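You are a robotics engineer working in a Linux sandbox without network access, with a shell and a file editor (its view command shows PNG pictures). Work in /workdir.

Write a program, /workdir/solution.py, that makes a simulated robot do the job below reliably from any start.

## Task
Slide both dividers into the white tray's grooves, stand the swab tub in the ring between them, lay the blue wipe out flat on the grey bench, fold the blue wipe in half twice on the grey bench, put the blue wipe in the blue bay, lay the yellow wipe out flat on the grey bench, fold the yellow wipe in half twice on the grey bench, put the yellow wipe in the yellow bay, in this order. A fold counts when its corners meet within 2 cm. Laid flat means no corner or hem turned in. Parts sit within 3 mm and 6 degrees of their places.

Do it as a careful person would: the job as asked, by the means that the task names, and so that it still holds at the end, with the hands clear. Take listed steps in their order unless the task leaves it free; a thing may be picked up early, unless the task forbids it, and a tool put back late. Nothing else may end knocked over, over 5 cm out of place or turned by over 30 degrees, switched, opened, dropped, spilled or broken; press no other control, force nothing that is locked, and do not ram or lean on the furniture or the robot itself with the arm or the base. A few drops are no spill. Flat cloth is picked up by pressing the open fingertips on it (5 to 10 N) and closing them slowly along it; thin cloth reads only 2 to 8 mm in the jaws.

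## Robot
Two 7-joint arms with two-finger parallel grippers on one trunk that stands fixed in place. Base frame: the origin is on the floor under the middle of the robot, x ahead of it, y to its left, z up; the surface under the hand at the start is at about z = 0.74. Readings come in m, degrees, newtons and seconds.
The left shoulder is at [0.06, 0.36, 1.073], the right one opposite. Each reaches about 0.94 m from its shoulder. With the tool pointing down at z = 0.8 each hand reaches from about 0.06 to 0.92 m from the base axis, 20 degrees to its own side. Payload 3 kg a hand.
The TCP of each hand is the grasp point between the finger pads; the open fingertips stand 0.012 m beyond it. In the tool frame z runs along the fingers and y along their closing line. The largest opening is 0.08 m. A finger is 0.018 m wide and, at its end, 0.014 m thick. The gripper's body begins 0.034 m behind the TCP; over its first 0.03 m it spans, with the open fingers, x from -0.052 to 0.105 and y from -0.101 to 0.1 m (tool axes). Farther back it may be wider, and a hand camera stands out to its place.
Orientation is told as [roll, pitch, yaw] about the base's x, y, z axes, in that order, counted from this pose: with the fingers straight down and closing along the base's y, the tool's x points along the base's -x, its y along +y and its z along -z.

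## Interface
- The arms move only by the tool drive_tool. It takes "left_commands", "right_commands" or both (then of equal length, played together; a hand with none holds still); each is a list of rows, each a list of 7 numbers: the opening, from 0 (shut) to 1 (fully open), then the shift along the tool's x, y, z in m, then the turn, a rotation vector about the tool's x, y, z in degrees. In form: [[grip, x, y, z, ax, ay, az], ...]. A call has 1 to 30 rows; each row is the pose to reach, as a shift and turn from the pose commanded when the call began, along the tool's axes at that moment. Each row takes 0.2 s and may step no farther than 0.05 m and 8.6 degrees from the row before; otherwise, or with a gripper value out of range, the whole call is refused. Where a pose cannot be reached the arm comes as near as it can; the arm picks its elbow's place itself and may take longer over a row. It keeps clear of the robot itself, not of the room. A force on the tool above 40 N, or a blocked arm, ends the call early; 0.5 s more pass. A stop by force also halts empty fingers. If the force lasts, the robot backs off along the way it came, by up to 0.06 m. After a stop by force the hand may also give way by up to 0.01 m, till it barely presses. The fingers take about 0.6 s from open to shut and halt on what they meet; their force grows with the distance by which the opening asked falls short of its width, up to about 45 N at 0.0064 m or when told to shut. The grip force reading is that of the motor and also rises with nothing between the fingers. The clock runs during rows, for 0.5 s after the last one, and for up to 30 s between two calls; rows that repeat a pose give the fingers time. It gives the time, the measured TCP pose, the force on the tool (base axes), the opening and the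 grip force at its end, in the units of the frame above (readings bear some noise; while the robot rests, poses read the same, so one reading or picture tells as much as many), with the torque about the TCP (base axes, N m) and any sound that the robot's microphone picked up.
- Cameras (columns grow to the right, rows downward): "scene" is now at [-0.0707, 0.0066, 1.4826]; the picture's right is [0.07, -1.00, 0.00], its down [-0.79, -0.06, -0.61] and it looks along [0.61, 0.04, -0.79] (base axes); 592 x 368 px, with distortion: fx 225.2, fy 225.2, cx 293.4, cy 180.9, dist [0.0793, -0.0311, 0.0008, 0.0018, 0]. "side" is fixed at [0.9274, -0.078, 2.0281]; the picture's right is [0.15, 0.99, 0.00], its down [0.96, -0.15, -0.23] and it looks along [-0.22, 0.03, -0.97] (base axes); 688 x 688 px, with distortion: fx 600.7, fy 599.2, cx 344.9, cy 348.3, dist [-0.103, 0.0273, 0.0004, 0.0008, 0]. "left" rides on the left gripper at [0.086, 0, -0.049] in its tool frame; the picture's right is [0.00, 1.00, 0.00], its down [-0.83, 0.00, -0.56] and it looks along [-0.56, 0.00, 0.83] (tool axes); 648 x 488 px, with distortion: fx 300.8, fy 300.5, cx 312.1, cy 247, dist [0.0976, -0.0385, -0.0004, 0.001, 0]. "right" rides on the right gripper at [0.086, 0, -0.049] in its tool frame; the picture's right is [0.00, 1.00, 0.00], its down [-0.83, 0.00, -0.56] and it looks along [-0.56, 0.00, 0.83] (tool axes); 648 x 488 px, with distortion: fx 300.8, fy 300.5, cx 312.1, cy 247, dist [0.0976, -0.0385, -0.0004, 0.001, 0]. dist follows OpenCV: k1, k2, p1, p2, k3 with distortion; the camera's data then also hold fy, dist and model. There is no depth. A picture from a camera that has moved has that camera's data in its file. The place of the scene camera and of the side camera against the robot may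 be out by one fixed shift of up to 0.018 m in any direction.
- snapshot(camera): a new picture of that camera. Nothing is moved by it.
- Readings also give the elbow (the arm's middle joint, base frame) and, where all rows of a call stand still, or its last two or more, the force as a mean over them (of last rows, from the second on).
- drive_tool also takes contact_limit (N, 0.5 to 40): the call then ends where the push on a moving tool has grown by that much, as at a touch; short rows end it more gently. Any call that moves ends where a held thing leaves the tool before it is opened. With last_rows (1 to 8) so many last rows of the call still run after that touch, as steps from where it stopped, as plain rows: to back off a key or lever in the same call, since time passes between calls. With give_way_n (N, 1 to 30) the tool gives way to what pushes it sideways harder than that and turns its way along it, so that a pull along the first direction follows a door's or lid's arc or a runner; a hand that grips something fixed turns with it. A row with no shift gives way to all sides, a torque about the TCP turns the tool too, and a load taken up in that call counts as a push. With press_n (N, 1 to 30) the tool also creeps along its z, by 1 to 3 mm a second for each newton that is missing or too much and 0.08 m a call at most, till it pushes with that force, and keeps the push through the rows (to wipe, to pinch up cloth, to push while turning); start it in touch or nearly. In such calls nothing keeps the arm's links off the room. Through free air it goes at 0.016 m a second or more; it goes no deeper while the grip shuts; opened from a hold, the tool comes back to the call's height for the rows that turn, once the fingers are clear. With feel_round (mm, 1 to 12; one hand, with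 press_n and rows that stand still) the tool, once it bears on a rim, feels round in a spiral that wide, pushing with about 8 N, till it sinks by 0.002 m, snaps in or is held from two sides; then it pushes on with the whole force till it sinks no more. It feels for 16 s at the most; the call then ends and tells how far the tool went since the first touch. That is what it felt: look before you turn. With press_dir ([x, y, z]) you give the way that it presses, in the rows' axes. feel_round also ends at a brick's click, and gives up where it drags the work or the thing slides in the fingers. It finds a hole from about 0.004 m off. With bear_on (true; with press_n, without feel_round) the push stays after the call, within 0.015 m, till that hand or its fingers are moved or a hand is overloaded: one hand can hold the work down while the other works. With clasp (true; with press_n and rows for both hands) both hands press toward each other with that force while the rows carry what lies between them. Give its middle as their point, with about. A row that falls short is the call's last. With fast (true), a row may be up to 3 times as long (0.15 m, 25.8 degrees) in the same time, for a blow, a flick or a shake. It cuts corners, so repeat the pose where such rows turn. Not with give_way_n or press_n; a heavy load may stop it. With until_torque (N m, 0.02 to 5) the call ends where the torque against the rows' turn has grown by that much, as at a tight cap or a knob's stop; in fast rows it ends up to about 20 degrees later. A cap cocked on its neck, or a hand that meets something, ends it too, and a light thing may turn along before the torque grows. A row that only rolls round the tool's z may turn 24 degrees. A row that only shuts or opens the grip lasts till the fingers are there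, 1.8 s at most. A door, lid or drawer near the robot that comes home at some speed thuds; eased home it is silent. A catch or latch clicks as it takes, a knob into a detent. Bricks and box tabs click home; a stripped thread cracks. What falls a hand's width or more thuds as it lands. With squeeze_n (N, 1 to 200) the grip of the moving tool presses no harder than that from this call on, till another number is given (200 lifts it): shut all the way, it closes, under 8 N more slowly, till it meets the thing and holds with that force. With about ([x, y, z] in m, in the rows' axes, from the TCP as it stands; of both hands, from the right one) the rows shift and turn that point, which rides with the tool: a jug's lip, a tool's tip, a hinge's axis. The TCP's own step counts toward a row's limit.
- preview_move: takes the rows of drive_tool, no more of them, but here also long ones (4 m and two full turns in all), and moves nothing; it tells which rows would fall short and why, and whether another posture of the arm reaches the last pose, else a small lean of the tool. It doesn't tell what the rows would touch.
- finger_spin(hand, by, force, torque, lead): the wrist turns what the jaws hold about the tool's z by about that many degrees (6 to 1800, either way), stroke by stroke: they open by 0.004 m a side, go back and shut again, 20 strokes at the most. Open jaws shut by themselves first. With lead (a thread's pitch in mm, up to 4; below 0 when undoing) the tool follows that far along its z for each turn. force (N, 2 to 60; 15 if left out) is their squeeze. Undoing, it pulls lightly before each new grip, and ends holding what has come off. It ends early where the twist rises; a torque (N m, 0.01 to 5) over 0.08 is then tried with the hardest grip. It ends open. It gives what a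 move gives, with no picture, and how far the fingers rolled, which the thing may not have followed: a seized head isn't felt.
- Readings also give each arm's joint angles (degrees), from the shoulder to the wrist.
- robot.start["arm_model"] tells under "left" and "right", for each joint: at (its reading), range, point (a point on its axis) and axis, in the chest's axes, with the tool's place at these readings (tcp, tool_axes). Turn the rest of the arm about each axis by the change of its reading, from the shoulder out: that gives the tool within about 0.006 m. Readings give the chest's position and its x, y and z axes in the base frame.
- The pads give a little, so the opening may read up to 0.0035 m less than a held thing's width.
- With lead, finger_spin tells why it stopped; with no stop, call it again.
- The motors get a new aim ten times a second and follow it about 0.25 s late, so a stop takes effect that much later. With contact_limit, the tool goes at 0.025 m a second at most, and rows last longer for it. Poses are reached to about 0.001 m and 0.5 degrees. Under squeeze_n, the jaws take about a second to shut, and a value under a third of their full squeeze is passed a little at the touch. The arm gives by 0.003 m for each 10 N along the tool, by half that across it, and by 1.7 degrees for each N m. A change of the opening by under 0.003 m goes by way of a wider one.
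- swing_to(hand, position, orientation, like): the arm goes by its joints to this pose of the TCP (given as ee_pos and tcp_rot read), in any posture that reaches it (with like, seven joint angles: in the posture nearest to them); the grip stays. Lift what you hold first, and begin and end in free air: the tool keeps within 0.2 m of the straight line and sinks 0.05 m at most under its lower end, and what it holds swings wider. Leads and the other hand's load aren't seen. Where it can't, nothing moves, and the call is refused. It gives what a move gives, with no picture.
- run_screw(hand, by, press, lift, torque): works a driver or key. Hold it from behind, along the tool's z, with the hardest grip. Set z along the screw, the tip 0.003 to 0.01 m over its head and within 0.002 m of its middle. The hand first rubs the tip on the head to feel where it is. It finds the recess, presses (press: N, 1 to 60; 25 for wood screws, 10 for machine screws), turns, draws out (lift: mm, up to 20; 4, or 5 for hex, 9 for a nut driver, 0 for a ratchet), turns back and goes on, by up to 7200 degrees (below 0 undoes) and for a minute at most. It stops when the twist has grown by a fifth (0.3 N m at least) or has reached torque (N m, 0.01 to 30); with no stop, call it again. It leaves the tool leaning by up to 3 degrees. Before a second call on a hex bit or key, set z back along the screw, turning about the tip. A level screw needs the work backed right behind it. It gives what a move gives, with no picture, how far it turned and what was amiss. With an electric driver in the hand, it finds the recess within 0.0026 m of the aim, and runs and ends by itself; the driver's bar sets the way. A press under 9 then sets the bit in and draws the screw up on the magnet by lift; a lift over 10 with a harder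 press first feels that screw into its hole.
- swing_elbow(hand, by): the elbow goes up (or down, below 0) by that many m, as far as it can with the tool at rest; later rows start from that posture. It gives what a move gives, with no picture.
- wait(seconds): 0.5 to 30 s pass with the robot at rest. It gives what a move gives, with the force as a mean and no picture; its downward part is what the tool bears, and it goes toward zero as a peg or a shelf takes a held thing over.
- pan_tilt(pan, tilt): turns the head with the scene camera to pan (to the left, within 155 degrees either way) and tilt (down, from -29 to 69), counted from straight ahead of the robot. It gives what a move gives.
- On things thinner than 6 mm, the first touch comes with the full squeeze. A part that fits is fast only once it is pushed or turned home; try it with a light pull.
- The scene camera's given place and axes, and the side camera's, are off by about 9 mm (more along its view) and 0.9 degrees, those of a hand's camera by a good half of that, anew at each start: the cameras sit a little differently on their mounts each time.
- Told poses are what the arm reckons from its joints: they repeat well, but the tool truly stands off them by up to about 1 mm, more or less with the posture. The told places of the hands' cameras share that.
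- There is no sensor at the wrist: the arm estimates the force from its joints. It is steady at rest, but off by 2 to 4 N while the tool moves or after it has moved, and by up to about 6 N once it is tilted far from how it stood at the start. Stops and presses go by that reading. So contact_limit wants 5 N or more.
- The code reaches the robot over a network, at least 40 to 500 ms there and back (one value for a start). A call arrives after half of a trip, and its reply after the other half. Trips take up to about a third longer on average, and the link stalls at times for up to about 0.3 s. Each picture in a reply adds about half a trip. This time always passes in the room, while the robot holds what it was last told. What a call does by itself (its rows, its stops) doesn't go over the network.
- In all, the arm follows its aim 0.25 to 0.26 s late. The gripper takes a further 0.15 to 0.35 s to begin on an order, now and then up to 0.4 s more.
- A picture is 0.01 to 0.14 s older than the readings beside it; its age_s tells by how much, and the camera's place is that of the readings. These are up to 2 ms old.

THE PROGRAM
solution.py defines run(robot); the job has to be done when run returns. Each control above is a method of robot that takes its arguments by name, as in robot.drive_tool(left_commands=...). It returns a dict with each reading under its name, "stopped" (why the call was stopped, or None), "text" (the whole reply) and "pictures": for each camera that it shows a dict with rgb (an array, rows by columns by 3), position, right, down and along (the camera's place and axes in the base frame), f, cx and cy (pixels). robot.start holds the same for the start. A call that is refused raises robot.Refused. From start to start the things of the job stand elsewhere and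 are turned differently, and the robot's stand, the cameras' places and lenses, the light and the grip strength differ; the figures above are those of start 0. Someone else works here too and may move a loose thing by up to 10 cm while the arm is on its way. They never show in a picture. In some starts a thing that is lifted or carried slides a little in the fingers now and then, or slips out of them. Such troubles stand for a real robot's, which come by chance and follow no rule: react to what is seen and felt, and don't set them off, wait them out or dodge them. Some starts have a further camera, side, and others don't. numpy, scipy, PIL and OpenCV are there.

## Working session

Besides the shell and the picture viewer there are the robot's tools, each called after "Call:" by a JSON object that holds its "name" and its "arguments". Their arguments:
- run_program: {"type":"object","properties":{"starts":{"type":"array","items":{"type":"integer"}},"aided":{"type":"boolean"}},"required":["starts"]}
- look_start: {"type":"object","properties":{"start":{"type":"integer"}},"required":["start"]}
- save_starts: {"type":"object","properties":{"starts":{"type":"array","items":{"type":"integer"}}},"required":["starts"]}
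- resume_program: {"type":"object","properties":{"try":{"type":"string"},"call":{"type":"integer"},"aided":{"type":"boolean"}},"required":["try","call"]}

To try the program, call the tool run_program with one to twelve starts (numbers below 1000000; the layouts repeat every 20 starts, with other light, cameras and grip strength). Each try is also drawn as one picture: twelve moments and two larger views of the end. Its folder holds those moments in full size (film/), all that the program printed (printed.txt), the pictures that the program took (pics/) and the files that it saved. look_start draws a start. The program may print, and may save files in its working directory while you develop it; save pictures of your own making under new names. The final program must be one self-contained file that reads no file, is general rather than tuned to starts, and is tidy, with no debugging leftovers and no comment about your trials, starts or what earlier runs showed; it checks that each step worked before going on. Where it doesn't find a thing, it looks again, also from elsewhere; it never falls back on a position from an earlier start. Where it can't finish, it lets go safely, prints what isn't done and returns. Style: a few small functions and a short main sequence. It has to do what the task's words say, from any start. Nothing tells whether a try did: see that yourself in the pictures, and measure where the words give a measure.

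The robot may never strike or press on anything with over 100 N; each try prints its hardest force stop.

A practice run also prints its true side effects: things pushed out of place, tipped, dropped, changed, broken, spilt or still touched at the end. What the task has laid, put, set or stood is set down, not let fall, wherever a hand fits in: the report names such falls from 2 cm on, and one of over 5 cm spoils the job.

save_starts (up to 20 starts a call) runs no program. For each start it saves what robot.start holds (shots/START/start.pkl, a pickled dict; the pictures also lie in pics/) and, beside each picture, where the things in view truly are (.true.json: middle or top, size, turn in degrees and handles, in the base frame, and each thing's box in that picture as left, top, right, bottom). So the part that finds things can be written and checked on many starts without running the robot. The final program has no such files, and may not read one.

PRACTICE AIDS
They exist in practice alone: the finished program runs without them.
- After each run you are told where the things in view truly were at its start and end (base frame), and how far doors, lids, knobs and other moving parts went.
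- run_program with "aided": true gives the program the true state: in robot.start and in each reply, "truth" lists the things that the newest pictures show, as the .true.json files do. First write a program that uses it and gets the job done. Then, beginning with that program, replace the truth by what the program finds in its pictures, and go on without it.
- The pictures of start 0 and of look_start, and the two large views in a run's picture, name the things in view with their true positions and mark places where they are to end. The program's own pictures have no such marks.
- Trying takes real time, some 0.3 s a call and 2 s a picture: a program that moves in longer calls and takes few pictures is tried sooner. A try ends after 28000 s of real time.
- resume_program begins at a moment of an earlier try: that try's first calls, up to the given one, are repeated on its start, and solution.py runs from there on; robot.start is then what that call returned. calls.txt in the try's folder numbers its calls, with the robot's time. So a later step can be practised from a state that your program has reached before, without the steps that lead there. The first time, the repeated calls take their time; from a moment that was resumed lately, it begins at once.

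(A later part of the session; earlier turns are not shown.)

```bash
cd /workdir && for d in runs/024_start*; do echo "== $d"; grep -h "CYCLE\|^F[12]\|BAY\|missed\|VAR\|^V" $d/events.txt | cut -c1-220; done
```

```text
== runs/024_start20
CYCLE blue {'op': 0.045, 'lead2': 0.0075, 'spin': -90.0, 'taco': 0.06, 'iron': 0.0}
== runs/024_start21
CYCLE blue {'op': 0.06, 'lead2': 0.0075, 'spin': -90.0, 'taco': 0.08, 'iron': 0.0}
F1  pre [[0,-3],[-9,-1]] up [[0,0],[-5,1]] [2.3,2.9] hang [[-1,1],[-4,4]] fold [[6,-2],[-1,3]] WORST 21
F2 hem-1 pre [[-10,-7],[-10,1]] up [[-20,-8],[-22,-1]] [6.3,4.2] hang [[-22,-1],[-25,-3]] d[-4,-8,8] e[8,6,5] z[8,5,4] top 0.756 WORST 16
BAY evened d[-5,-8,7] e[8,6,5] z[8,5,3] top 0.756 WORST 15
BAY held d[-3,-8,10] e[-7,-7,-10] z[36,31,18] top 0.936 WORST 37
BAY [9.1] d[16,14,32] e[-15,-16,-26] z[13,11,2] top 0.775 WORST 41
CYCLE yellow {'op': 0.06, 'lead2': 0.0, 'spin': 90.0, 'taco': 0.06, 'iron': 1.0}
F1  pre [[-2,24],[4,29]] up [[-5,14],[-1,18]] [6.5,2.9] hang [[-2,6],[-2,12]] fold [[0,8],[4,12]] WORST 16
F2 hem+1 pre [[-11,0],[9,-4]] up [[-6,2],[13,-3]] [4.6,4.7] hang [[1,-5],[14,-4]] d[12,26,6] e[-1,-8,-5] z[10,0,2] top 0.761 WORST 27
BAY evened d[5,18,5] e[1,-7,-4] z[13,0,3] top 0.756 WORST 20
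BAY held d[79,97,83] e[8,-10,-26] z[98,91,79] top 0.923 WORST 133
BAY [11.8] d[77,75,79] e[-12,-39,-71] z[2,0,2] top 0.782 WORST 106
== runs/024_start22
CYCLE blue {'op': 0.06, 'lead2': 0.0, 'spin': 90.0, 'taco': 0.08, 'iron': 1.0}
F1  pre [[-3,22],[6,19]] up [[1,8],[4,9]] [2.3,2.0] hang [[-2,7],[3,8]] fold [[5,1],[8,10]] WORST 14
F2 hem+1 pre [[-5,7],[3,3]] up [[2,-2],[12,-9]] [3.5,3.5] hang [[1,1],[12,-10]] d[14,23,6] e[-4,-14,-2] z[7,0,2] top 0.758 WORST 27
BAY evened d[9,17,5] e[-6,-16,-3] z[9,0,2] top 0.755 WORST 23
BAY held d[11,19,8] e[16,0,6] z[22,28,12] top 0.937 WORST 34
BAY [6.6] d[18,19,8] e[23,-6,3] z[1,5,0] top 0.787 WORST 29
CYCLE yellow {'op': 0.045, 'lead2': 0.0075, 'spin': -90.0, 'taco': 0.06, 'iron': 1.0}
F1  pre [[0,21],[10,29]] up [[1,16],[1,16]] [2.3,2.7] hang [[0,12],[-1,15]] fold [[3,12],[5,15]] WORST 16
F2 hem-1 pre [[4,1],[-21,-1]] up [[-10,-3],[-6,7]] [7.4,4.7] hang [[0,-6],[0,14]] d[7,27,25] e[-8,10,8] z[1,3,3] top 0.765 WORST 29
BAY evened d[6,25,22] e[-8,10,7] z[2,3,3] top 0.766 WORST 27
BAY held d[14,25,24] e[-14,-6,-3] z[15,26,23] top 0.925 WORST 36
BAY [4.7] d[24,32,23] e[-46,-30,12] z[0,0,0] top 0.77 WORST 58
== runs/024_start23
CYCLE blue {'op': 0.045, 'lead2': 0.0, 'spin': -90.0, 'taco': 0.06, 'iron': 0.0}
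F1  pre [[-1,-14],[3,-14]] up [[-1,-11],[4,-12]] [2.5,1.9] hang [[-2,-9],[4,-11]] fold [[5,-10],[8,-9]] WORST 12
F2 hem-1 pre [[-7,0],[11,-4]] up [[-11,-14],[3,-14]] [3.2,8.9] hang [[-8,-19],[5,-13]] d[72,95,87] e[-4,23,41] z[0,0,0] top 0.766 WORST 98
BAY evened d[68,90,85] e[-1,30,44] z[0,0,1] top 0.772 WORST 96
BAY held d[61,82,80] e[6,9,10] z[-10,1,5] top 0.929 WORST 83
BAY [7.0] d[64,87,83] e[-8,32,40] z[0,0,0] top 0.769 WORST 93
CYCLE yellow {'op': 0.06, 'lead2': 0.0075, 'spin': -90.0, 'taco': 0.06, 'iron': 0.0}
F1  pre [[2,1],[1,-7]] up [[0,-5],[-11,-10]] [2.5,2.7] hang [[2,-6],[-13,-11]] fold [[7,-9],[-8,-9]] WORST 12
F2 hem-1 pre [[-22,-6],[-3,8]] up [[-28,3],[-13,15]] [5.8,3.7] hang [[-28,1],[-14,10]] d[-16,-6,5] e[6,14,3] z[11,9,2] top 0.759 WORST 23
BAY evened d[-17,-7,4] e[6,14,2] z[10,9,1] top 0.758 WORST 23
BAY held d[-11,-1,4] e[-16,-9,-6] z[26,28,5] top 0.924 WORST 32
BAY [5.3] d[-19,-9,2] e[-54,-42,-28] z[3,2,0] top 0.769 WORST 57
== runs/024_start25
CYCLE blue {'op': 0.045, 'lead2': 0.0075, 'spin': 90.0, 'taco': 0.08, 'iron': 1.0}
== runs/024_start26
CYCLE blue {'op': 0.045, 'lead2': 0.0075, 'spin': -90.0, 'taco': 0.06, 'iron': 1.0}
F1  pre [[-2,25],[7,25]] up [[-3,15],[6,15]] [2.6,2.2] hang [[-3,12],[1,7]] fold [[5,7],[6,8]] WORST 12
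F2 hem-1 pre [[-7,2],[-22,2]] up [[-11,-1],[-23,-3]] [8.9,9.2] hang [[-15,-4],[-3,-15]] d[4,36,-5] e[7,54,76] z[5,-2,-2] top 0.775 WORST 76
BAY evened d[2,34,-5] e[7,57,73] z[4,-2,-2] top 0.776 WORST 73
BAY held d[-3,26,-6] e[-9,-17,18] z[35,54,45] top 0.926 WORST 62
BAY [8.1] d[-2,36,6] e[1,35,52] z[17,-3,-3] top 0.773 WORST 56
CYCLE yellow {'op': 0.045, 'lead2': 0.0075, 'spin': 90.0, 'taco': 0.08, 'iron': 1.0}
F1  pre [[-4,29],[3,27]] up [[-4,21],[-1,22]] [2.6,2.6] hang [[-3,15],[-3,16]] fold [[2,14],[3,14]] WORST 15
F2 hem+1 pre [[-28,6],[0,1]] up [[-34,13],[0,1]] [8.5,8.1] hang [[-34,20],[0,-2]] d[-27,38,-10] e[21,-45,-57] z[2,0,0] top 0.769 WORST 93
BAY evened d[-27,43,-7] e[20,-41,-58] z[1,-1,-2] top 0.769 WORST 93
BAY held d[-16,37,4] e[-2,-9,-28] z[1,29,13] top 0.932 WORST 61
BAY [6.3] d[-17,32,-3] e[4,-29,-42] z[2,33,0] top 0.788 WORST 67
== runs/024_start27
CYCLE blue {'op': 0.045, 'lead2': 0.0, 'spin': -90.0, 'taco': 0.08, 'iron': 1.0}
F1  pre [[-7,24],[7,27]] up [[-2,12],[5,13]] [2.5,2.2] hang [[-2,7],[4,12]] fold [[2,8],[11,13]] WORST 17
F2 hem-1 pre [[15,8],[-8,1]] up [[15,4],[-4,-3]] [3.9,8.8] hang [[14,8],[1,1]] d[44,43,41] e[3,6,17] z[1,0,0] top 0.761 WORST 44
BAY evened d[18,18,18] e[3,5,16] z[1,0,0] top 0.76 WORST 24
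BAY held d[19,19,19] e[-9,-6,2] z[17,13,16] top 0.934 WORST 27
BAY [8.2] d[24,21,19] e[-24,-19,-9] z[0,0,0] top 0.787 WORST 34
CYCLE yellow {'op': 0.045, 'lead2': 0.0075, 'spin': -90.0, 'taco': 0.08, 'iron': 1.0}
F1  pre [[-4,29],[7,25]] up [[-3,17],[3,15]] [3.0,2.6] hang [[0,17],[0,11]] fold [[3,13],[6,12]] WORST 14
F2 hem-1 pre [[-5,3],[-30,-1]] up [[-13,1],[-31,0]] [4.4,6.8] hang [[-11,-12],[-22,-15]] d[10,8,13] e[-26,-15,20] z[5,1,0] top 0.769 WORST 46
BAY evened d[8,7,12] e[-25,-15,20] z[5,1,0] top 0.77 WORST 45
BAY held d[22,19,27] e[-11,-13,10] z[34,23,51] top 0.934 WORST 58
BAY [5.1] d[21,20,21] e[-9,-2,45] z[7,1,0] top 0.772 WORST 55
== runs/024_start28
CYCLE blue {'op': 0.045, 'lead2': 0.0075, 'spin': -90.0, 'taco': 0.06, 'iron': 1.0}
F1  pre [[-5,21],[2,26]] up [[-4,11],[-4,14]] [2.4,2.6] hang [[-4,9],[3,12]] fold [[2,7],[4,12]] WORST 14
F2 hem-1 pre [[-5,4],[-24,4]] up [[-11,3],[-28,0]] [8.7,4.9] hang [[-13,2],[-25,-1]] d[0,1,9] e[11,11,12] z[26,17,3] top 0.767 WORST 28
BAY evened d[0,1,2] e[12,12,15] z[24,14,2] top 0.766 WORST 27
BAY held d[-1,1,10] e[-24,-17,-4] z[35,30,19] top 0.927 WORST 42
BAY [6.0] d[7,8,25] e[-53,-52,-48] z[16,6,9] top 0.77 WORST 56
CYCLE yellow {'op': 0.045, 'lead2': 0.0, 'spin': -90.0, 'taco': 0.08, 'iron': 1.0}
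== runs/024_start30
== runs/024_start31
CYCLE blue {'op': 0.06, 'lead2': 0.0075, 'spin': -90.0, 'taco': 0.08, 'iron': 1.0}
== runs/024_start33
CYCLE blue {'op': 0.045, 'lead2': 0.0075, 'spin': -90.0, 'taco': 0.08, 'iron': 0.0}
F1  pre [[1,-4],[7,-7]] up [[11,-11],[-1,-13]] [2.6,2.6] hang [[14,-13],[1,-15]] fold [[24,-15],[4,-15]] WORST 29
F2 hem-1 pre [[-26,-2],[3,17]] up [[-28,-6],[-1,12]] [8.3,3.9] hang [[-28,-5],[0,10]] d[38,53,42] e[-16,8,4] z[2,0,0] top 0.768 WORST 54
BAY evened d[36,48,41] e[-17,8,5] z[4,0,0] top 0.768 WORST 49
BAY held d[19,42,36] e[-26,-18,-9] z[12,27,11] top 0.936 WORST 53
BAY [12.2] d[27,48,38] e[-14,4,-6] z[12,3,1] top 0.779 WORST 48
CYCLE yellow {'op': 0.045, 'lead2': 0.0075, 'spin': 90.0, 'taco': 0.06, 'iron': 1.0}
F1  pre [[-6,29],[0,21]] up [[-9,23],[4,21]] [4.4,2.3] hang [[-7,17],[2,15]] fold [[-2,16],[8,16]] WORST 18
F2 hem+1 pre [[-33,13],[-2,1]] up [[-33,13],[-3,-3]] [9.1,3.9] hang [[-33,28],[3,0]] d[-16,17,2] e[15,-18,-29] z[1,10,0] top 0.766 WORST 48
BAY evened d[-15,14,-1] e[17,-20,-29] z[1,9,0] top 0.766 WORST 48
BAY held d[-21,17,-1] e[8,-6,-17] z[-7,21,19] top 0.93 WORST 49
BAY [6.0] d[-15,16,2] e[20,-18,-25] z[6,3,0] top 0.772 WORST 49
== runs/024_start36
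CYCLE blue {'op': 0.06, 'lead2': 0.0075, 'spin': -90.0, 'taco': 0.08, 'iron': 1.0}
F1  pre [[1,23],[6,25]] up [[-3,14],[4,15]] [2.5,2.4] hang [[-1,9],[4,11]] fold [[4,8],[6,11]] WORST 13
F2 hem-1 pre [[-3,2],[-22,0]] up [[2,15],[-14,11]] [7.6,4.3] hang [[3,25],[-3,22]] d[15,23,24] e[27,38,16] z[7,1,2] top 0.759 WORST 44
BAY evened d[11,19,20] e[27,39,18] z[7,1,3] top 0.759 WORST 43
BAY held d[15,24,23] e[-8,1,3] z[43,44,18] top 0.933 WORST 50
BAY [6.1] d[7,18,19] e[25,31,14] z[5,1,1] top 0.779 WORST 36
CYCLE yellow {'op': 0.045, 'lead2': 0.0075, 'spin': 90.0, 'taco': 0.06, 'iron': 1.0}
F1  pre [[1,27],[5,25]] up [[5,8],[-15,9]] [2.5,2.5] hang [[5,7],[-13,14]] fold [[6,6],[-1,18]] WORST 19
missed [2.2,4.3]
F2 hem+1 pre [[-23,-6],[-14,3]] up [[-9,-10],[1,-2]] [8.5,4.0] hang [[-14,1],[1,-3]] d[-4,11,10] e[-1,-7,-7] z[8,4,3] top 0.763 WORST 17
BAY evened d[-6,8,9] e[-1,-7,-9] z[10,4,3] top 0.762 WORST 18
BAY held d[4,17,12] e[11,8,2] z[45,47,16] top 0.925 WORST 51
BAY [9.7] d[14,27,18] e[-19,-33,-10] z[7,7,2] top 0.781 WORST 44grep: runs/024_start30/events.txt: No such file or directory
```

```bash
cd /workdir && cat src/a_core.py
```

```text
"""Stocks a cleaning-kit tray: two dividers, a swab tub and two folded wipes."""
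from collections import namedtuple
from itertools import combinations, permutations, product

import cv2
import numpy as np
from scipy.ndimage import gaussian_filter1d, minimum_filter1d
from scipy.optimize import least_squares
from scipy.spatial import ConvexHull
from scipy.spatial.transform import Rotation

HANDS = ("left", "right")
SIDE = {"left": 1, "right": -1}
SHOULDER = {hand: np.array([0.06, 0.36 * SIDE[hand], 1.073]) for hand in HANDS}
UP = np.array([0.0, 0.0, 1.0])
BENCH = 0.74            # height of the bench top
FINGERTIP = 0.012       # fingertips beyond the TCP
OPEN = 0.08             # largest opening of a hand


class Failed(Exception):
    """A step that could not be done."""


# ---------------------------------------------------------------- geometry

def unit(v):
    return np.asarray(v, float) / (np.linalg.norm(v, axis=-1, keepdims=True) + 1e-12)


def gap(a, b):
    return np.linalg.norm(np.asarray(a)[..., :2] - np.asarray(b)[..., :2], axis=-1)


def heading(v):
    return np.degrees(np.arctan2(v[1], v[0]))


def way(angle):
    return np.array([np.cos(np.radians(angle)), np.sin(np.radians(angle)), 0.0])


def wrap(angle, period=360):
    return (angle + period / 2) % period - period / 2


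def at_height(p, z):
    return np.array([p[0], p[1], z], float)


def frame(position, yaw=0.0, pitch=0.0, roll=0.0):
    pose = np.eye(4)
    pose[:3, :3] = Rotation.from_euler("xyz", [roll, pitch, yaw], degrees=True).as_matrix()
    pose[:3, 3] = position
    return pose


FINGERS_DOWN = np.diag([-1.0, 1.0, -1.0, 1.0])


def tool(position, yaw=0.0, pitch=0.0, roll=0.0):
    """A pose of the TCP; with no angles its fingers point down and close along y."""
    return frame(position, yaw, pitch, roll) @ FINGERS_DOWN


def shifted(pose, by):
    return frame(by) @ pose


def nudged(pose, by):
    """The pose shifted and turned (rotation vector) in its own axes."""
    change = frame(by[:3])
    change[:3, :3] = Rotation.from_rotvec(by[3:]).as_matrix()
    return pose @ change


def placed(pose, points):
    return np.asarray(points, float) @ pose[:3, :3].T + pose[:3, 3]


def box(xs, ys, zs):
    return np.array(list(product(xs, ys, zs)), float)


def disc(radius, z=0.0, count=32):
    turn = np.linspace(0, 2 * np.pi, count, endpoint=False)
    return np.c_[radius * np.cos(turn), radius * np.sin(turn), np.full(count, z)]


# ---------------------------------------------------------------- pictures

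CONTRAST = {"blue": (-1, 0, 1), "yellow": (0.5, 0.5, -1), "red": (1, -1, 0), "green": (-0.5, 1, -0.5)}


class View:
    """A picture with its camera; fix is the error of the camera's told pose."""

    def __init__(self, picture, fix):
        self.lens = np.array([[picture["f"], 0, picture["cx"]],
                              [0, picture.get("fy", picture["f"]), picture["cy"]], [0, 0, 1.0]])
        self.dist = np.asarray(picture.get("dist", np.zeros(5)), float)
        self.told = frame(picture["position"])
        axes = np.array([picture["right"], picture["down"], picture["along"]], float).T
        self.told[:3, :3] = Rotation.from_matrix(axes).as_matrix()
        self.pose = nudged(self.told, fix)
        rgb = np.asarray(picture["rgb"], np.float32) + 8
        ratios = (rgb / rgb[..., 1:2])[::4, ::4].reshape(-1, 3)
        greys = ratios[np.ptp(ratios, axis=1) < 0.25]
        self.rgb = rgb / np.median(greys if len(greys) else ratios, axis=0)

    def rays(self, pixels):
        flat = cv2.undistortPointsIter(np.asarray(pixels, float).reshape(-1, 1, 2), self.lens,
                                       self.dist, None, None, (3, 30, 1e-6))[:, 0]
        return np.c_[flat, np.ones(len(flat))]

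    def on_plane(self, pixels, z):
        eye, ways = self.pose[:3, 3], self.rays(pixels) @ self.pose[:3, :3].T
        return eye + ways * ((z - eye[2]) / np.minimum(ways[:, 2:], -0.05))

    def pixels(self, points):
        seen = placed(np.linalg.inv(self.pose), points)
        x, y = np.moveaxis(seen[..., :2] / np.maximum(seen[..., 2:], 1e-3), -1, 0)
        k1, k2, p1, p2, k3 = self.dist
        r = np.minimum(x * x + y * y, 2.5)
        bend = 1 + r * (k1 + r * (k2 + r * k3))
        bent = np.stack([x * bend + 2 * p1 * x * y + p2 * (r + 2 * x * x),
                         y * bend + 2 * p2 * x * y + p1 * (r + 2 * y * y)], -1)
        return bent * np.diag(self.lens)[:2] + self.lens[:2, 2]

    def mask(self, colour):
        light = np.log(cv2.GaussianBlur(self.rgb, (0, 0), 0.8))
        red, blue = light[..., 0] - light[..., 1], light[..., 2] - light[..., 1]
        return {"blue": (blue - red > 0.18) & (blue > 0.02) & (red < -0.04),
                "yellow": (blue < -0.2) & (red > -0.04) & (red < -blue),
                "red": red - np.abs(blue) > 0.22,
                "green": (red < -0.22) & (blue < -0.1)}[colour]

    def cover(self, colour):
        """How much of each pixel the colour fills, from 0 to 1."""
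        tint = cv2.GaussianBlur(self.rgb @ np.float32(CONTRAST[colour]) / self.rgb.sum(2), (0, 0), 0.8)
        mask = self.mask(colour)
        full = np.median(tint[mask]) if mask.any() else 1.0
        return np.float32(np.clip(tint / full, 0, 1) * cv2.dilate(np.uint8(mask), np.ones((3, 3))))

    def blobs(self, colour, least=12):
        """The connected patches of a colour as masks, the largest first."""
        _, labels, stats, _ = cv2.connectedComponentsWithStats(self.mask(colour).astype(np.uint8))
        order = 1 + np.argsort(-stats[1:, cv2.CC_STAT_AREA])
        return [labels == k for k in order[:12] if stats[k, cv2.CC_STAT_AREA] >= least]

    def middle(self, blob, z):
        return self.on_plane(np.argwhere(blob).mean(0)[::-1], z)[0]

    def area(self, blob, z):
        return cv2.contourArea(np.float32(self.on_plane(outline(blob), z)[:, :2]))

    def edge(self, blob, colour):
        """Rays through the outline of a patch, to a fraction of a pixel."""
        rim = outline(blob)
        along = unit(np.roll(rim, -3, 0) - np.roll(rim, 3, 0))
        outward = np.c_[-along[:, 1], along[:, 0]]
        probes = (rim[:, None] + np.linspace(-3, 3, 25)[:, None] * outward[:, None]).astype(np.float32)
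        profile = cv2.remap(self.rgb @ np.float32(CONTRAST[colour]), probes, None, cv2.INTER_LINEAR)
        profile -= profile[:, -3:].mean(1, keepdims=True)
        step = np.maximum(profile[:, :3].mean(1), 1e-3)
        offset = np.clip(profile / step[:, None], 0, 1).sum(1) / 4 - 3.125
        keep = (rim > 4).all(1) & (rim < np.array(blob.shape[::-1]) - 5).all(1) & (step > np.median(step) / 2)
        return self.rays(rim + offset[:, None] * outward)[keep][::2]


def outline(mask):
    contours = cv2.findContours(mask.astype(np.uint8), cv2.RETR_EXTERNAL, cv2.CHAIN_APPROX_NONE)[0]
    return max(contours, key=cv2.contourArea)[:, 0].astype(float)


def misfit(camera, rays, solids):
    """By how many pixels each ray passes outside the silhouette of convex solids."""
    gaps = []
    for solid in solids:
        seen = placed(np.linalg.inv(camera), solid)
        sides = ConvexHull(seen[:, :2] / np.maximum(seen[:, 2:], 0.01), qhull_options="QJ").equations
        gaps.append((rays @ sides.T).max(1))
    return 300 * np.min(gaps, axis=0)


def solve(residuals, spread):
    """Robust fit of parameters expected within spread of zero; gives them and the share that fits."""
    spread = np.asarray(spread, float)
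    x = np.ones(len(spread))
    for scale in (8.0, 2.0, 0.7):
        x = least_squares(lambda x: np.r_[residuals((x - 1) * spread), x - 1], x, loss="cauchy",
                          f_scale=scale, diff_step=1e-4, max_nfev=15, ftol=1e-4).x
    return (x - 1) * spread, np.mean(np.abs(residuals((x - 1) * spread)) < 1.5)


# ---------------------------------------------------------------- the robot

class Rig:
    """The robot, moved by poses in the base frame."""

    def __init__(self, robot):
        self.robot = robot
        self.state = robot.start
        self.fix = {camera: np.zeros(6) for camera in HANDS + ("scene",)}
        self.opening = {hand: min(self.width(hand), OPEN) for hand in HANDS}

    def pose(self, hand):
        roll, pitch, yaw = self.state[hand + "_tcp_rot"]
        return tool(self.state[hand + "_ee_pos"], yaw, pitch, roll)

    def place(self, hand):
        return self.pose(hand)[:3, 3]

    def width(self, hand):
        return self.state[hand + "_gripper_width"]

    def force(self, hand):
        return np.array(self.state[hand + "_force"])

    def look(self, camera):
        return View(self.robot.snapshot(camera=camera)["pictures"][camera], self.fix[camera])

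    def follow(self, *stations, step=0.04, **options):
        """Leads the hands through stations, each a pose for every hand; gives why it stopped early, if it did."""
        marks = {hand: np.array([coordinates(hand, pose) for pose in [self.pose(hand), *(s[hand] for s in stations)]])
                 for hand in stations[0]}
        legs = np.abs(np.diff(list(marks.values()), axis=1))
        counts = np.maximum(np.linalg.norm(legs[..., :3], axis=2) / step, legs[..., 3:].sum(2) / 8.4)
        ends = np.r_[0, np.cumsum(np.maximum(1, np.ceil(counts.max(0))))]
        rows = {hand: [tool(c[:3], *c[3:]) for c in
                       np.transpose([np.interp(np.arange(ends[-1] + 1), ends, m) for m in marks[hand].T])]
                for hand in marks}
        for first in range(0, int(ends[-1]), 30):
            commands = {hand + "_commands": [row(self.opening[hand], poses[first], pose)
                                             for pose in poses[first + 1:first + 31]]
                        for hand, poses in rows.items()}
            self.state = self.robot.drive_tool(**commands, **options)
            if self.state["stopped"]:
                break
        return self.state["stopped"]

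    def move(self, hand, *poses, **options):
        return self.follow(*({hand: pose} for pose in poses), **options)

    def grip(self, hands, opening, rows=1, **options):
        """Brings the fingers of the hands to an opening, over so many rows."""
        commands = {}
        for hand in hands:
            widths = np.linspace(self.opening[hand], opening, rows + 1)[1:]
            commands[hand + "_commands"] = [row(width, np.eye(4), np.eye(4)) for width in widths]
            self.opening[hand] = opening
        self.state = self.robot.drive_tool(**commands, **options)

    def travel(self, hand, pose, clear=0.15):
        """Goes to a pose by way of a height that is clear of the things on the bench."""
        ends = [self.pose(hand), pose]
        over = [shifted(end, UP * max(0.0, BENCH + clear - end[2, 3])) for end in ends]
        stopped = self.move(hand, *over, pose)
        return not stopped and np.linalg.norm(self.place(hand) - pose[:3, 3]) < 0.006


def coordinates(hand, pose):
    """Position, yaw, pitch and roll of a tool pose, the yaw within the wrist's range."""
    roll, pitch, yaw = Rotation.from_matrix((pose @ FINGERS_DOWN)[:3, :3]).as_euler("xyz", degrees=True)
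    middle = -55 * SIDE[hand]
    return np.r_[pose[:3, 3], middle + wrap(yaw - middle), pitch, roll]


def row(opening, start, pose):
    change = np.linalg.inv(start) @ pose
    turn = Rotation.from_matrix(change[:3, :3]).as_rotvec(degrees=True)
    return np.r_[np.clip(opening / OPEN, 0, 1), change[:3, 3], turn].tolist()


def viewpoint(target, distance, yaw, pitch):
    """The tool pose whose camera looks at the target from that far."""
    pose = tool(target, yaw, pitch)
    return pose @ frame(-np.array([0.086, 0, -0.049]) - distance * np.array([-0.563, 0, 0.826]))


def stretch(hand, pose):
    """Distance from the shoulder to the wrist; the arm is straight at 0.72."""
    axis = pose[:3, 2]
    arm = pose[:3, 3] - 0.207 * axis - SHOULDER[hand]
    return np.linalg.norm(arm - 0.088 * unit(arm - (arm @ axis) * axis))


def reaching(hand, position, yaw, rise=0.1):
    """The most upright tool pose at a position from which the hand can still rise."""
    for lean in range(0, 55, 5):
        pose = tool(position, yaw, -lean)
        if max(stretch(hand, pose), stretch(hand, shifted(pose, rise * UP))) < 0.69 + lean / 2000:
            break
    return pose


def overlook(hand, target, distance):
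    """The steepest pose in reach that shows the target in the part of the picture that the fingers leave free."""
    for pitch in np.arange(np.interp(gap(target, SHOULDER[hand]), (0.36, 0.48), (40, 20)), -35, -5):
        pose = tool(target, heading(target - SHOULDER[hand]), pitch)
        pose = pose @ frame(-np.array([0.086, 0, -0.049]) - distance * np.array([-0.375, 0, 0.927]))
        if stretch(hand, pose) < 0.68:
            break
    return pose
```

```bash
cd /workdir && cat src/d_cloth.py
```

```text
# ---------------------------------------------------------------- handling a wipe

TOUCH = BENCH + FINGERTIP + 0.002       # height of the TCP with the fingertips on a wipe
WORK = np.array([0.40, 0.01, BENCH])    # where both arms work freely side by side
GIVE = 0.0003                           # of an arm along its tool, for each newton
ASIDE = {"left": tool((0.52, 0.33, 0.85), -30), "right": tool((0.46, -0.36, 0.82), 10)}


def raised(poses, height):
    """The poses with the fingertips that high over a wipe."""
    return {hand: shifted(pose, (TOUCH + height - pose[2, 3]) * UP) for hand, pose in poses.items()}


def abreast(middle, half, facing, height=0.0, lean=0.0, toe=(90, 90)):
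    """Both hands back to back, each half from the middle and turned in by its toe."""
    pair = frame(at_height(middle, TOUCH + height), facing)
    return {hand: pair @ tool([0, SIDE[hand] * half, 0], -SIDE[hand] * turn, -lean) for hand, turn in zip(HANDS, toe)}


def carry(rig, *stations, step=0.025):
    """Follows the stations, and goes on where a jolt or a slip stops the move."""
    for _ in range(4):
        start = {hand: rig.pose(hand) for hand in stations[0]}
        if not rig.follow(*stations, step=step):
            return
        hand = next(iter(start))
        places = np.array([station[hand][:3, 3] for station in (start, *stations)])
        off = np.linalg.norm(places - rig.place(hand), axis=1)
        stations = stations[np.argmin(off[:-1] + off[1:] - np.linalg.norm(np.diff(places, axis=0), axis=1)):]
    raise Failed("an arm is blocked")


def approach(rig, poses, opening, height=0.055):
    """Brings the hands over the poses, keeping low where they come near the trunk."""
    rig.opening.update(dict.fromkeys(poses, opening))
    over = raised(poses, height)
    halfway = {}
    for hand, pose in over.items():
        start, end = coordinates(hand, rig.pose(hand)), coordinates(hand, pose)
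        middle = (start + end) / 2
        halfway[hand] = tool(middle[:3] - abs(start[2] - end[2]) / 4 * UP, *middle[3:])
    rig.follow(halfway, over)
    return all(gap(rig.place(hand), pose[:3, 3]) < 0.006 for hand, pose in over.items())


def press(rig, poses, force):
    """Sets the fingertips on the wipe with about that force, told by how far the arms give."""
    rig.follow(raised(poses, 0.018))
    aim = raised(poses, -0.0015)
    if rig.follow(aim, step=0.005):
        aim = {hand: rig.pose(hand) for hand in poses}
    bear_down(rig, {hand: force - (rig.place(hand)[2] - aim[hand][2, 3]) / GIVE for hand in poses})


def bear_down(rig, forces):
    rig.follow({hand: shifted(rig.pose(hand), -GIVE * force * UP) for hand, force in forces.items()})


def lift_off(rig, hands, height=0.05):
    carry(rig, raised({hand: rig.pose(hand) for hand in hands}, height))


def survey(rig, colour, tray, place):
    """Looks down on the wipe with the left hand's camera, the right hand aside."""
    if gap(rig.place("right"), ASIDE["right"][:3, 3]) > 0.02:
        approach(rig, {"right": ASIDE["right"]}, rig.opening["right"], 0.066)
    elsewhere = [(0.62, 0.25), (0.45, 0.05), (0.72, 0.05), (0.5, 0.4)]
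    for attempt in range(7):
        pose = overlook("left", at_height(place, BENCH), 0.41 if place[0] < 0.55 else 0.32)
        approach(rig, {"left": pose}, OPEN, pose[2, 3] - TOUCH)
        try:
            shape = Shape([rig.look("left")], colour, at_height(place, BENCH), lambda points: in_tray(tray, points) | (points[..., 0] < 0.225))
        except Failed:
            if not elsewhere:
                raise
            place = elsewhere.pop(0)
            continue
        if shape.real.all() or gap(shape.middle, place) < 0.02:
            break
        place = shape.middle
    mark("survey", shape)  # DEV
    return shape


def drag(rig, grab, yaw, opening, *path):
    """Presses the left fingertips on the wipe and slides it along a path of places, each with a turn."""
    poses = {"left": tool(grab, yaw)}
    approach(rig, poses, opening, 0.07)
    press(rig, poses, 5)
    z = rig.place("left")[2]
    rig.move("left", *(tool(at_height(goal, z), yaw + turn) for goal, turn in path), step=0.02)
    lift_off(rig, poses, 0.07)


def slide(rig, grab, goal, turn):
    """Shifts and turns the wipe as a whole."""
    yaw = (heading(grab - SHOULDER["left"]) + heading(goal - SHOULDER["left"]) - turn) / 2
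    drag(rig, grab, yaw, OPEN, (goal, turn))
    mark("slide", round(turn), round(gap(grab, goal), 2))  # DEV


def pull(rig, corner, outward, *path):
    """Slides a corner along a path, so that it ends pointing outward."""
    grab, turn = corner.tip + 0.026 * corner.inward, wrap(outward - heading(-corner.inward))
    ahead = heading(grab + path[-1] - 2 * SHOULDER["left"]) - turn / 2
    drag(rig, grab, ahead + wrap(heading(corner.inward) - ahead, 180), 0.015,
         *((goal, turn * (k + 1) / len(path)) for k, goal in enumerate(path)))
    mark("pull", round(corner.flaw, 1), round(outward), round(turn), round(gap(grab, path[-1]), 2))  # DEV


def on_work_place(point):
    """The nearest place for the left hand that keeps clear of the bench's edge, the trunk and the other things."""
    x, y = np.clip(point[:2], (0.265, -0.13), (0.53, 0.22))
    return np.array([x, min(y, 0.09 + 1.1 * (x - 0.265)), BENCH])


def pinch(rig, poses, force=8.0):
    """Pinches up the wipe under each hand; gives how thick each hold reads."""
    press(rig, poses, force)
    rig.grip(poses, 0.0, 4)
    for _ in range(3):
        if rig.state["stopped"]:
            bear_down(rig, dict.fromkeys(poses, force))
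            rig.grip(poses, 0.0)
    return np.array([rig.width(hand) for hand in poses])


def let_go(rig, hands, opening):
    """Opens the fingers along the wipe, which smooths out the pinch."""
    rig.grip(hands, opening, 2)
    if rig.state["stopped"]:
        rig.grip(hands, opening)


def hem_to_take(corners, least):
    """The neighbouring corners, left and right, that are best to lift the wipe by."""
    hems = [(left, right) for left, right in zip(corners, corners[1:] + corners[:1])
            if least < gap(left.tip, right.tip) < 0.26 and (right.along - left.along) % left.round < 0.28]

    def cost(hem):
        left, right = hem
        return left.flaw + right.flaw + abs(wrap(heading(left.tip - right.tip) - 80)) / 150 - 10 * gap(left.tip, right.tip)

    return min(hems, key=cost, default=None)


def spread(rig, left, right):
    """Lifts the wipe by two neighbouring corners and trails it out flat toward the robot."""
    facing = heading(left.tip - right.tip) - 90
    poses, toe = {}, []
    for hand, corner in zip(HANDS, (left, right)):
        across = facing - 90 * SIDE[hand]
        slack = np.interp(gap(left.tip, right.tip), (0.15, 0.24), (0, 45))
        yaw = across + np.clip(wrap(heading(corner.inward) - across), -slack, slack)
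        poses[hand] = tool(corner.tip + 0.022 * corner.inward, yaw)
        toe.append(np.clip(45 + SIDE[hand] * wrap(heading(corner.inward) - yaw), 45, 75))
    if not approach(rig, poses, 0.04):
        mark("unreached")  # DEV
        return
    widths = pinch(rig, poses)
    half = 0
    if 0.001 < widths.min() and widths.max() < 0.0045:
        carry(rig, abreast(WORK + 0.17 * way(5), 0.085, 5, 0.256, toe=(70, 70)))
        rig.follow(abreast(WORK + 0.17 * way(5), 0.104, 5, 0.256, toe=toe), contact_limit=6)
        half = gap(rig.place("left"), rig.place("right")) / 2
        toe = [abs(rig.state[hand + "_tcp_rot"][2] - 5) for hand in HANDS]
        path = ((0.09, 0.17), (0.03, 0.115), (-0.02, 0.06), (-0.055, 0.02), (-0.08, 0.003), (-0.095, 0.003), (-0.095, -0.0015))
        carry(rig, *(abreast(WORK + along * way(5), half, 5, height, toe=toe) for along, height in path))
        let_go(rig, HANDS, 0.04)
        rig.follow(abreast(WORK - 0.11 * way(5), half + 0.02, 5, 0.001, toe=toe), step=0.005)
    else:
        let_go(rig, HANDS, 0.05)
    lift_off(rig, HANDS, 0.04)
    mark("spread", widths, round(half, 3), round(left.flaw, 1), round(right.flaw, 1), round(facing), np.round(toe).tolist())  # DEV


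def sides_of(quad):
    return gap(quad, np.roll(quad, -1, 0))


def lies_flat(shape):
    quad = shape.quad()
    strays = [abs(cv2.pointPolygonTest(np.float32(quad[:, :2]), tuple(point[:2]), True)) for point in shape.rim[::3]]
    blunt = gap(quad[:, None], shape.rim).min(1)
    if shape.share > 0.85: mark("    flat?", round(shape.share, 3), mm(sides_of(quad)), mm(gap(quad[:2], quad[2:])), mm(max(strays)), mm(blunt))  # DEV
    return shape.share > 0.93 and sides_of(quad).min() > WIPE - 0.016 and max(strays) < 0.008 and blunt.max() < 0.008


def trail(rig, shape):
    """Slides the wipe away and back with its turned-under part behind, so that the bench rolls it out."""
    lack, away = heading(shape.lack()), WORK + [0.02, 0.27, 0]
    for grab, goal, turn in ((shape.middle, away, wrap(-95 - lack)), (away, WORK, 180)):
        yaw = heading(grab + goal - 2 * SHOULDER["left"]) - turn / 2
        drag(rig, grab, yaw, OPEN, (grab, turn), (goal, turn))
    mark("trail", round(lack))  # DEV


def fetch(rig, shape, corner):
    """Slides the wipe to the work place by a corner, first toward the robot and so clear of the other wipe."""
    turned = placed(frame((0, 0, 0), -135 - heading(-corner.inward)), shape.rim - corner.tip)
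    pull(rig, corner, -135, np.array([0.46, max(corner.tip[1], 0.03), BENCH]), WORK + [-0.09 - turned[:, 0].min(), -0.08, 0])


def lay_flat(rig, colour, tray, place):
    """Brings the wipe to the work place and spreads it; gives its shape there."""
    pulled, turns, trails = [], 0, 0
    for _ in range(V["steps"]):
        shape = survey(rig, colour, tray, place)
        if lies_flat(shape):
            return shape
        place, found = WORK, shape.corners()
        corners = [corner for corner in found if corner.flaw < 1] or found
        slack = [corner for corner in corners if all(gap(corner.tip, done) > 0.06 for done in pulled)]
        hem = hem_to_take(corners, 0.205 if slack else 0.15)
        if gap(shape.middle, WORK) > 0.15:
            fetch(rig, shape, min(corners, key=lambda corner: corner.flaw + 10 * corner.tip[1] + 4 * corner.tip[0]))
        elif shape.share > 0.78 and trails < 2:
            trail(rig, shape)
            trails += 1
        elif hem and turns < 3:
            middle, facing = (hem[0].tip + hem[1].tip) / 2, wrap(heading(hem[0].tip - hem[1].tip) - 90)
            if -50 < facing < 25 and all(gap(corner.tip, on_work_place(corner.tip)) < 0.045 for corner in hem):
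                spread(rig, *hem)
                turns = trails = 0
            else:
                slide(rig, shape.core(), placed(frame(WORK - [0.09, 0, 0], -facing), shape.core() - middle), -facing - 10)
                turns += 1
            pulled = []
        else:
            corner = min(slack or found, key=lambda corner: corner.flaw + 10 * gap(corner.tip, shape.middle))
            outward = heading(corner.tip - shape.middle)
            pulled.append(on_work_place(corner.tip + 0.035 * way(outward)))
            pull(rig, corner, outward, pulled[-1])
            turns = 0
    raise Failed(f"the {colour} wipe could not be laid flat")


def square_up(rig, colour, tray, shape):
    """Turns the wipe so that its shorter diagonal runs from near right to far left, and stretches that."""
    quad = shape.quad()
    turn = wrap(49 - heading(min(quad[:2] - quad[2:], key=np.linalg.norm)), 180)
    if abs(turn) > 10 or gap(shape.middle, WORK) > 0.035:
        slide(rig, shape.middle, WORK, turn)
        shape = survey(rig, colour, tray, WORK)
    if V["iron"]:
        near, _, _, far = sorted(shape.quad(), key=lambda tip: tip @ way(49))
        poses = [abreast((near + far) / 2, gap(near, far) / 2 - inset, heading(far - near) - 90, -0.002, toe=(0, 90)) for inset in (0.04, 0.02)]
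        approach(rig, poses[0], 0.0)
        press(rig, poses[0], 6)
        rig.follow(poses[1], step=0.004)
        lift_off(rig, HANDS)
        mark("iron")  # DEV
        shape = survey(rig, colour, tray, WORK)
    return shape


def midline(quad, second):
    """The ends, left and right, of the line to fold along."""
    middles = (quad + np.roll(quad, -1, 0)) / 2
    lines = [sorted(middles[k::2], key=lambda point: -point[1]) for k in (0, 1)]
    return min(lines, key=lambda line: gap(*line) if second else abs(line[0][0] - line[1][0]))


def fold(rig, colour, tray, shape, second):
    """Lifts the wipe by its midline so that the halves hang together, and lays them down."""
    opening, inset, lean, lead = (V["op"], 0.017, 9, V["lead2"]) if second else (0.04, 0.022, 0, 0.0)
    for _ in range(6):
        left, right = midline(shape.quad(), second)
        middle, facing = (left + right) / 2, heading(left - right) - 90
        if -8 < facing < 15 and gap(middle, WORK) < 0.04:
            half = max(gap(left, right) / 2 - inset, 0.046)
            poses = abreast(middle + lead * way(facing), half, facing, lean=lean)
            approach(rig, abreast(middle, half + 0.04, facing, lean=lean), opening)
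            approach(rig, poses, opening)
            mark("mism", "pre")  # DEV
            widths = pinch(rig, poses, V["F"] if second else 8)
            if widths.min() > (0.003 if second else 0.0015):
                break
            mark("missed", widths)  # DEV
            let_go(rig, HANDS, opening)
            lift_off(rig, HANDS)
            carry(rig, abreast(middle, half + 0.05, facing, 0.06, lean))
        else:
            slide(rig, middle, WORK, 4 - facing if abs(facing) < 60 else wrap(4 - facing - V["spin"], 180) + V["spin"])
        shape = survey(rig, colour, tray, WORK)
    else:
        raise Failed(f"the {colour} wipe could not be pinched up")
    carry(rig, raised(poses, 0.03), step=0.015)
    mark("mism", "up", widths)  # DEV
    rig.look("left"), rig.look("right")  # DEV
    carry(rig, raised(poses, 0.1), abreast(WORK + [0.11, 0, 0], half, 0, 0.135, lean))
    mark("mism", "hang")  # DEV
    path = ((0.11, 0.115), (0.09, 0.095), (0.05, 0.068), (0.01, 0.04), (-0.05, 0.006))
    carry(rig, *(abreast(WORK + [x, 0, 0], half, 0, height, lean) for x, height in path), step=0.02)
    let_go(rig, HANDS, 0.035)
    lift_off(rig, HANDS)
    carry(rig, abreast(WORK, half + 0.05, 0, 0.06, lean))
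    mark("gaps", "fold")  # DEV
    return survey(rig, colour, tray, WORK)


def even_up(rig, shape):
    """Pushes on the open edge of the folded wipe, so that the layers that stick out go back."""
    right, left = sorted(sorted(shape.quad(), key=lambda tip: tip[0])[2:], key=lambda tip: tip[1])
    facing = heading(left - right) - 90
    poses = {"left": tool((left + right) / 2 + 0.022 * way(facing), facing)}
    approach(rig, poses, OPEN)
    press(rig, poses, 2)
    for by in (-0.04 * way(facing), 0.015 * way(facing) + 0.003 * UP):
        rig.move("left", shifted(rig.pose("left"), by), step=0.006)
    lift_off(rig, poses)
    mark("bay", 0, "evened")  # DEV


def put_in_bay(rig, colour, tray, shape):
    """Pinches the folded wipe at its middle and sets it down in its bay."""
    quad = shape.quad()
    yaw = wrap(heading(quad[0] + quad[1] - quad[2] - quad[3]), 90)
    poses = {"right": tool(quad.mean(0), yaw)}
    approach(rig, {"left": ASIDE["left"]}, OPEN, 0.1)
    approach(rig, poses, V["taco"])
    widths = pinch(rig, poses, 10)
    z = rig.place("right")[2] + FLOOR - BENCH
    goal = {"right": tool(at_height(placed(tray, [0, BAY[colour], 0]), z), heading(tray[:3, 0]) - 90 * np.sign(BAY[colour]))}
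    carry(rig, raised(poses, 0.12), raised({"right": shifted(goal["right"], [0, 0.11 - BAY[colour], 0])}, 0.16))
    rig.state = rig.robot.swing_elbow(hand="right", by=0.1)
    carry(rig, raised(goal, 0.16))
    mark("bay", rig.state["right_tcp_rot"][2] - yaw, "held")  # DEV
    carry(rig, goal, step=0.015)
    let_go(rig, poses, V["taco"])
    lift_off(rig, poses, 0.12)
    mark("bay", rig.state["right_tcp_rot"][2] - yaw, widths)  # DEV
```

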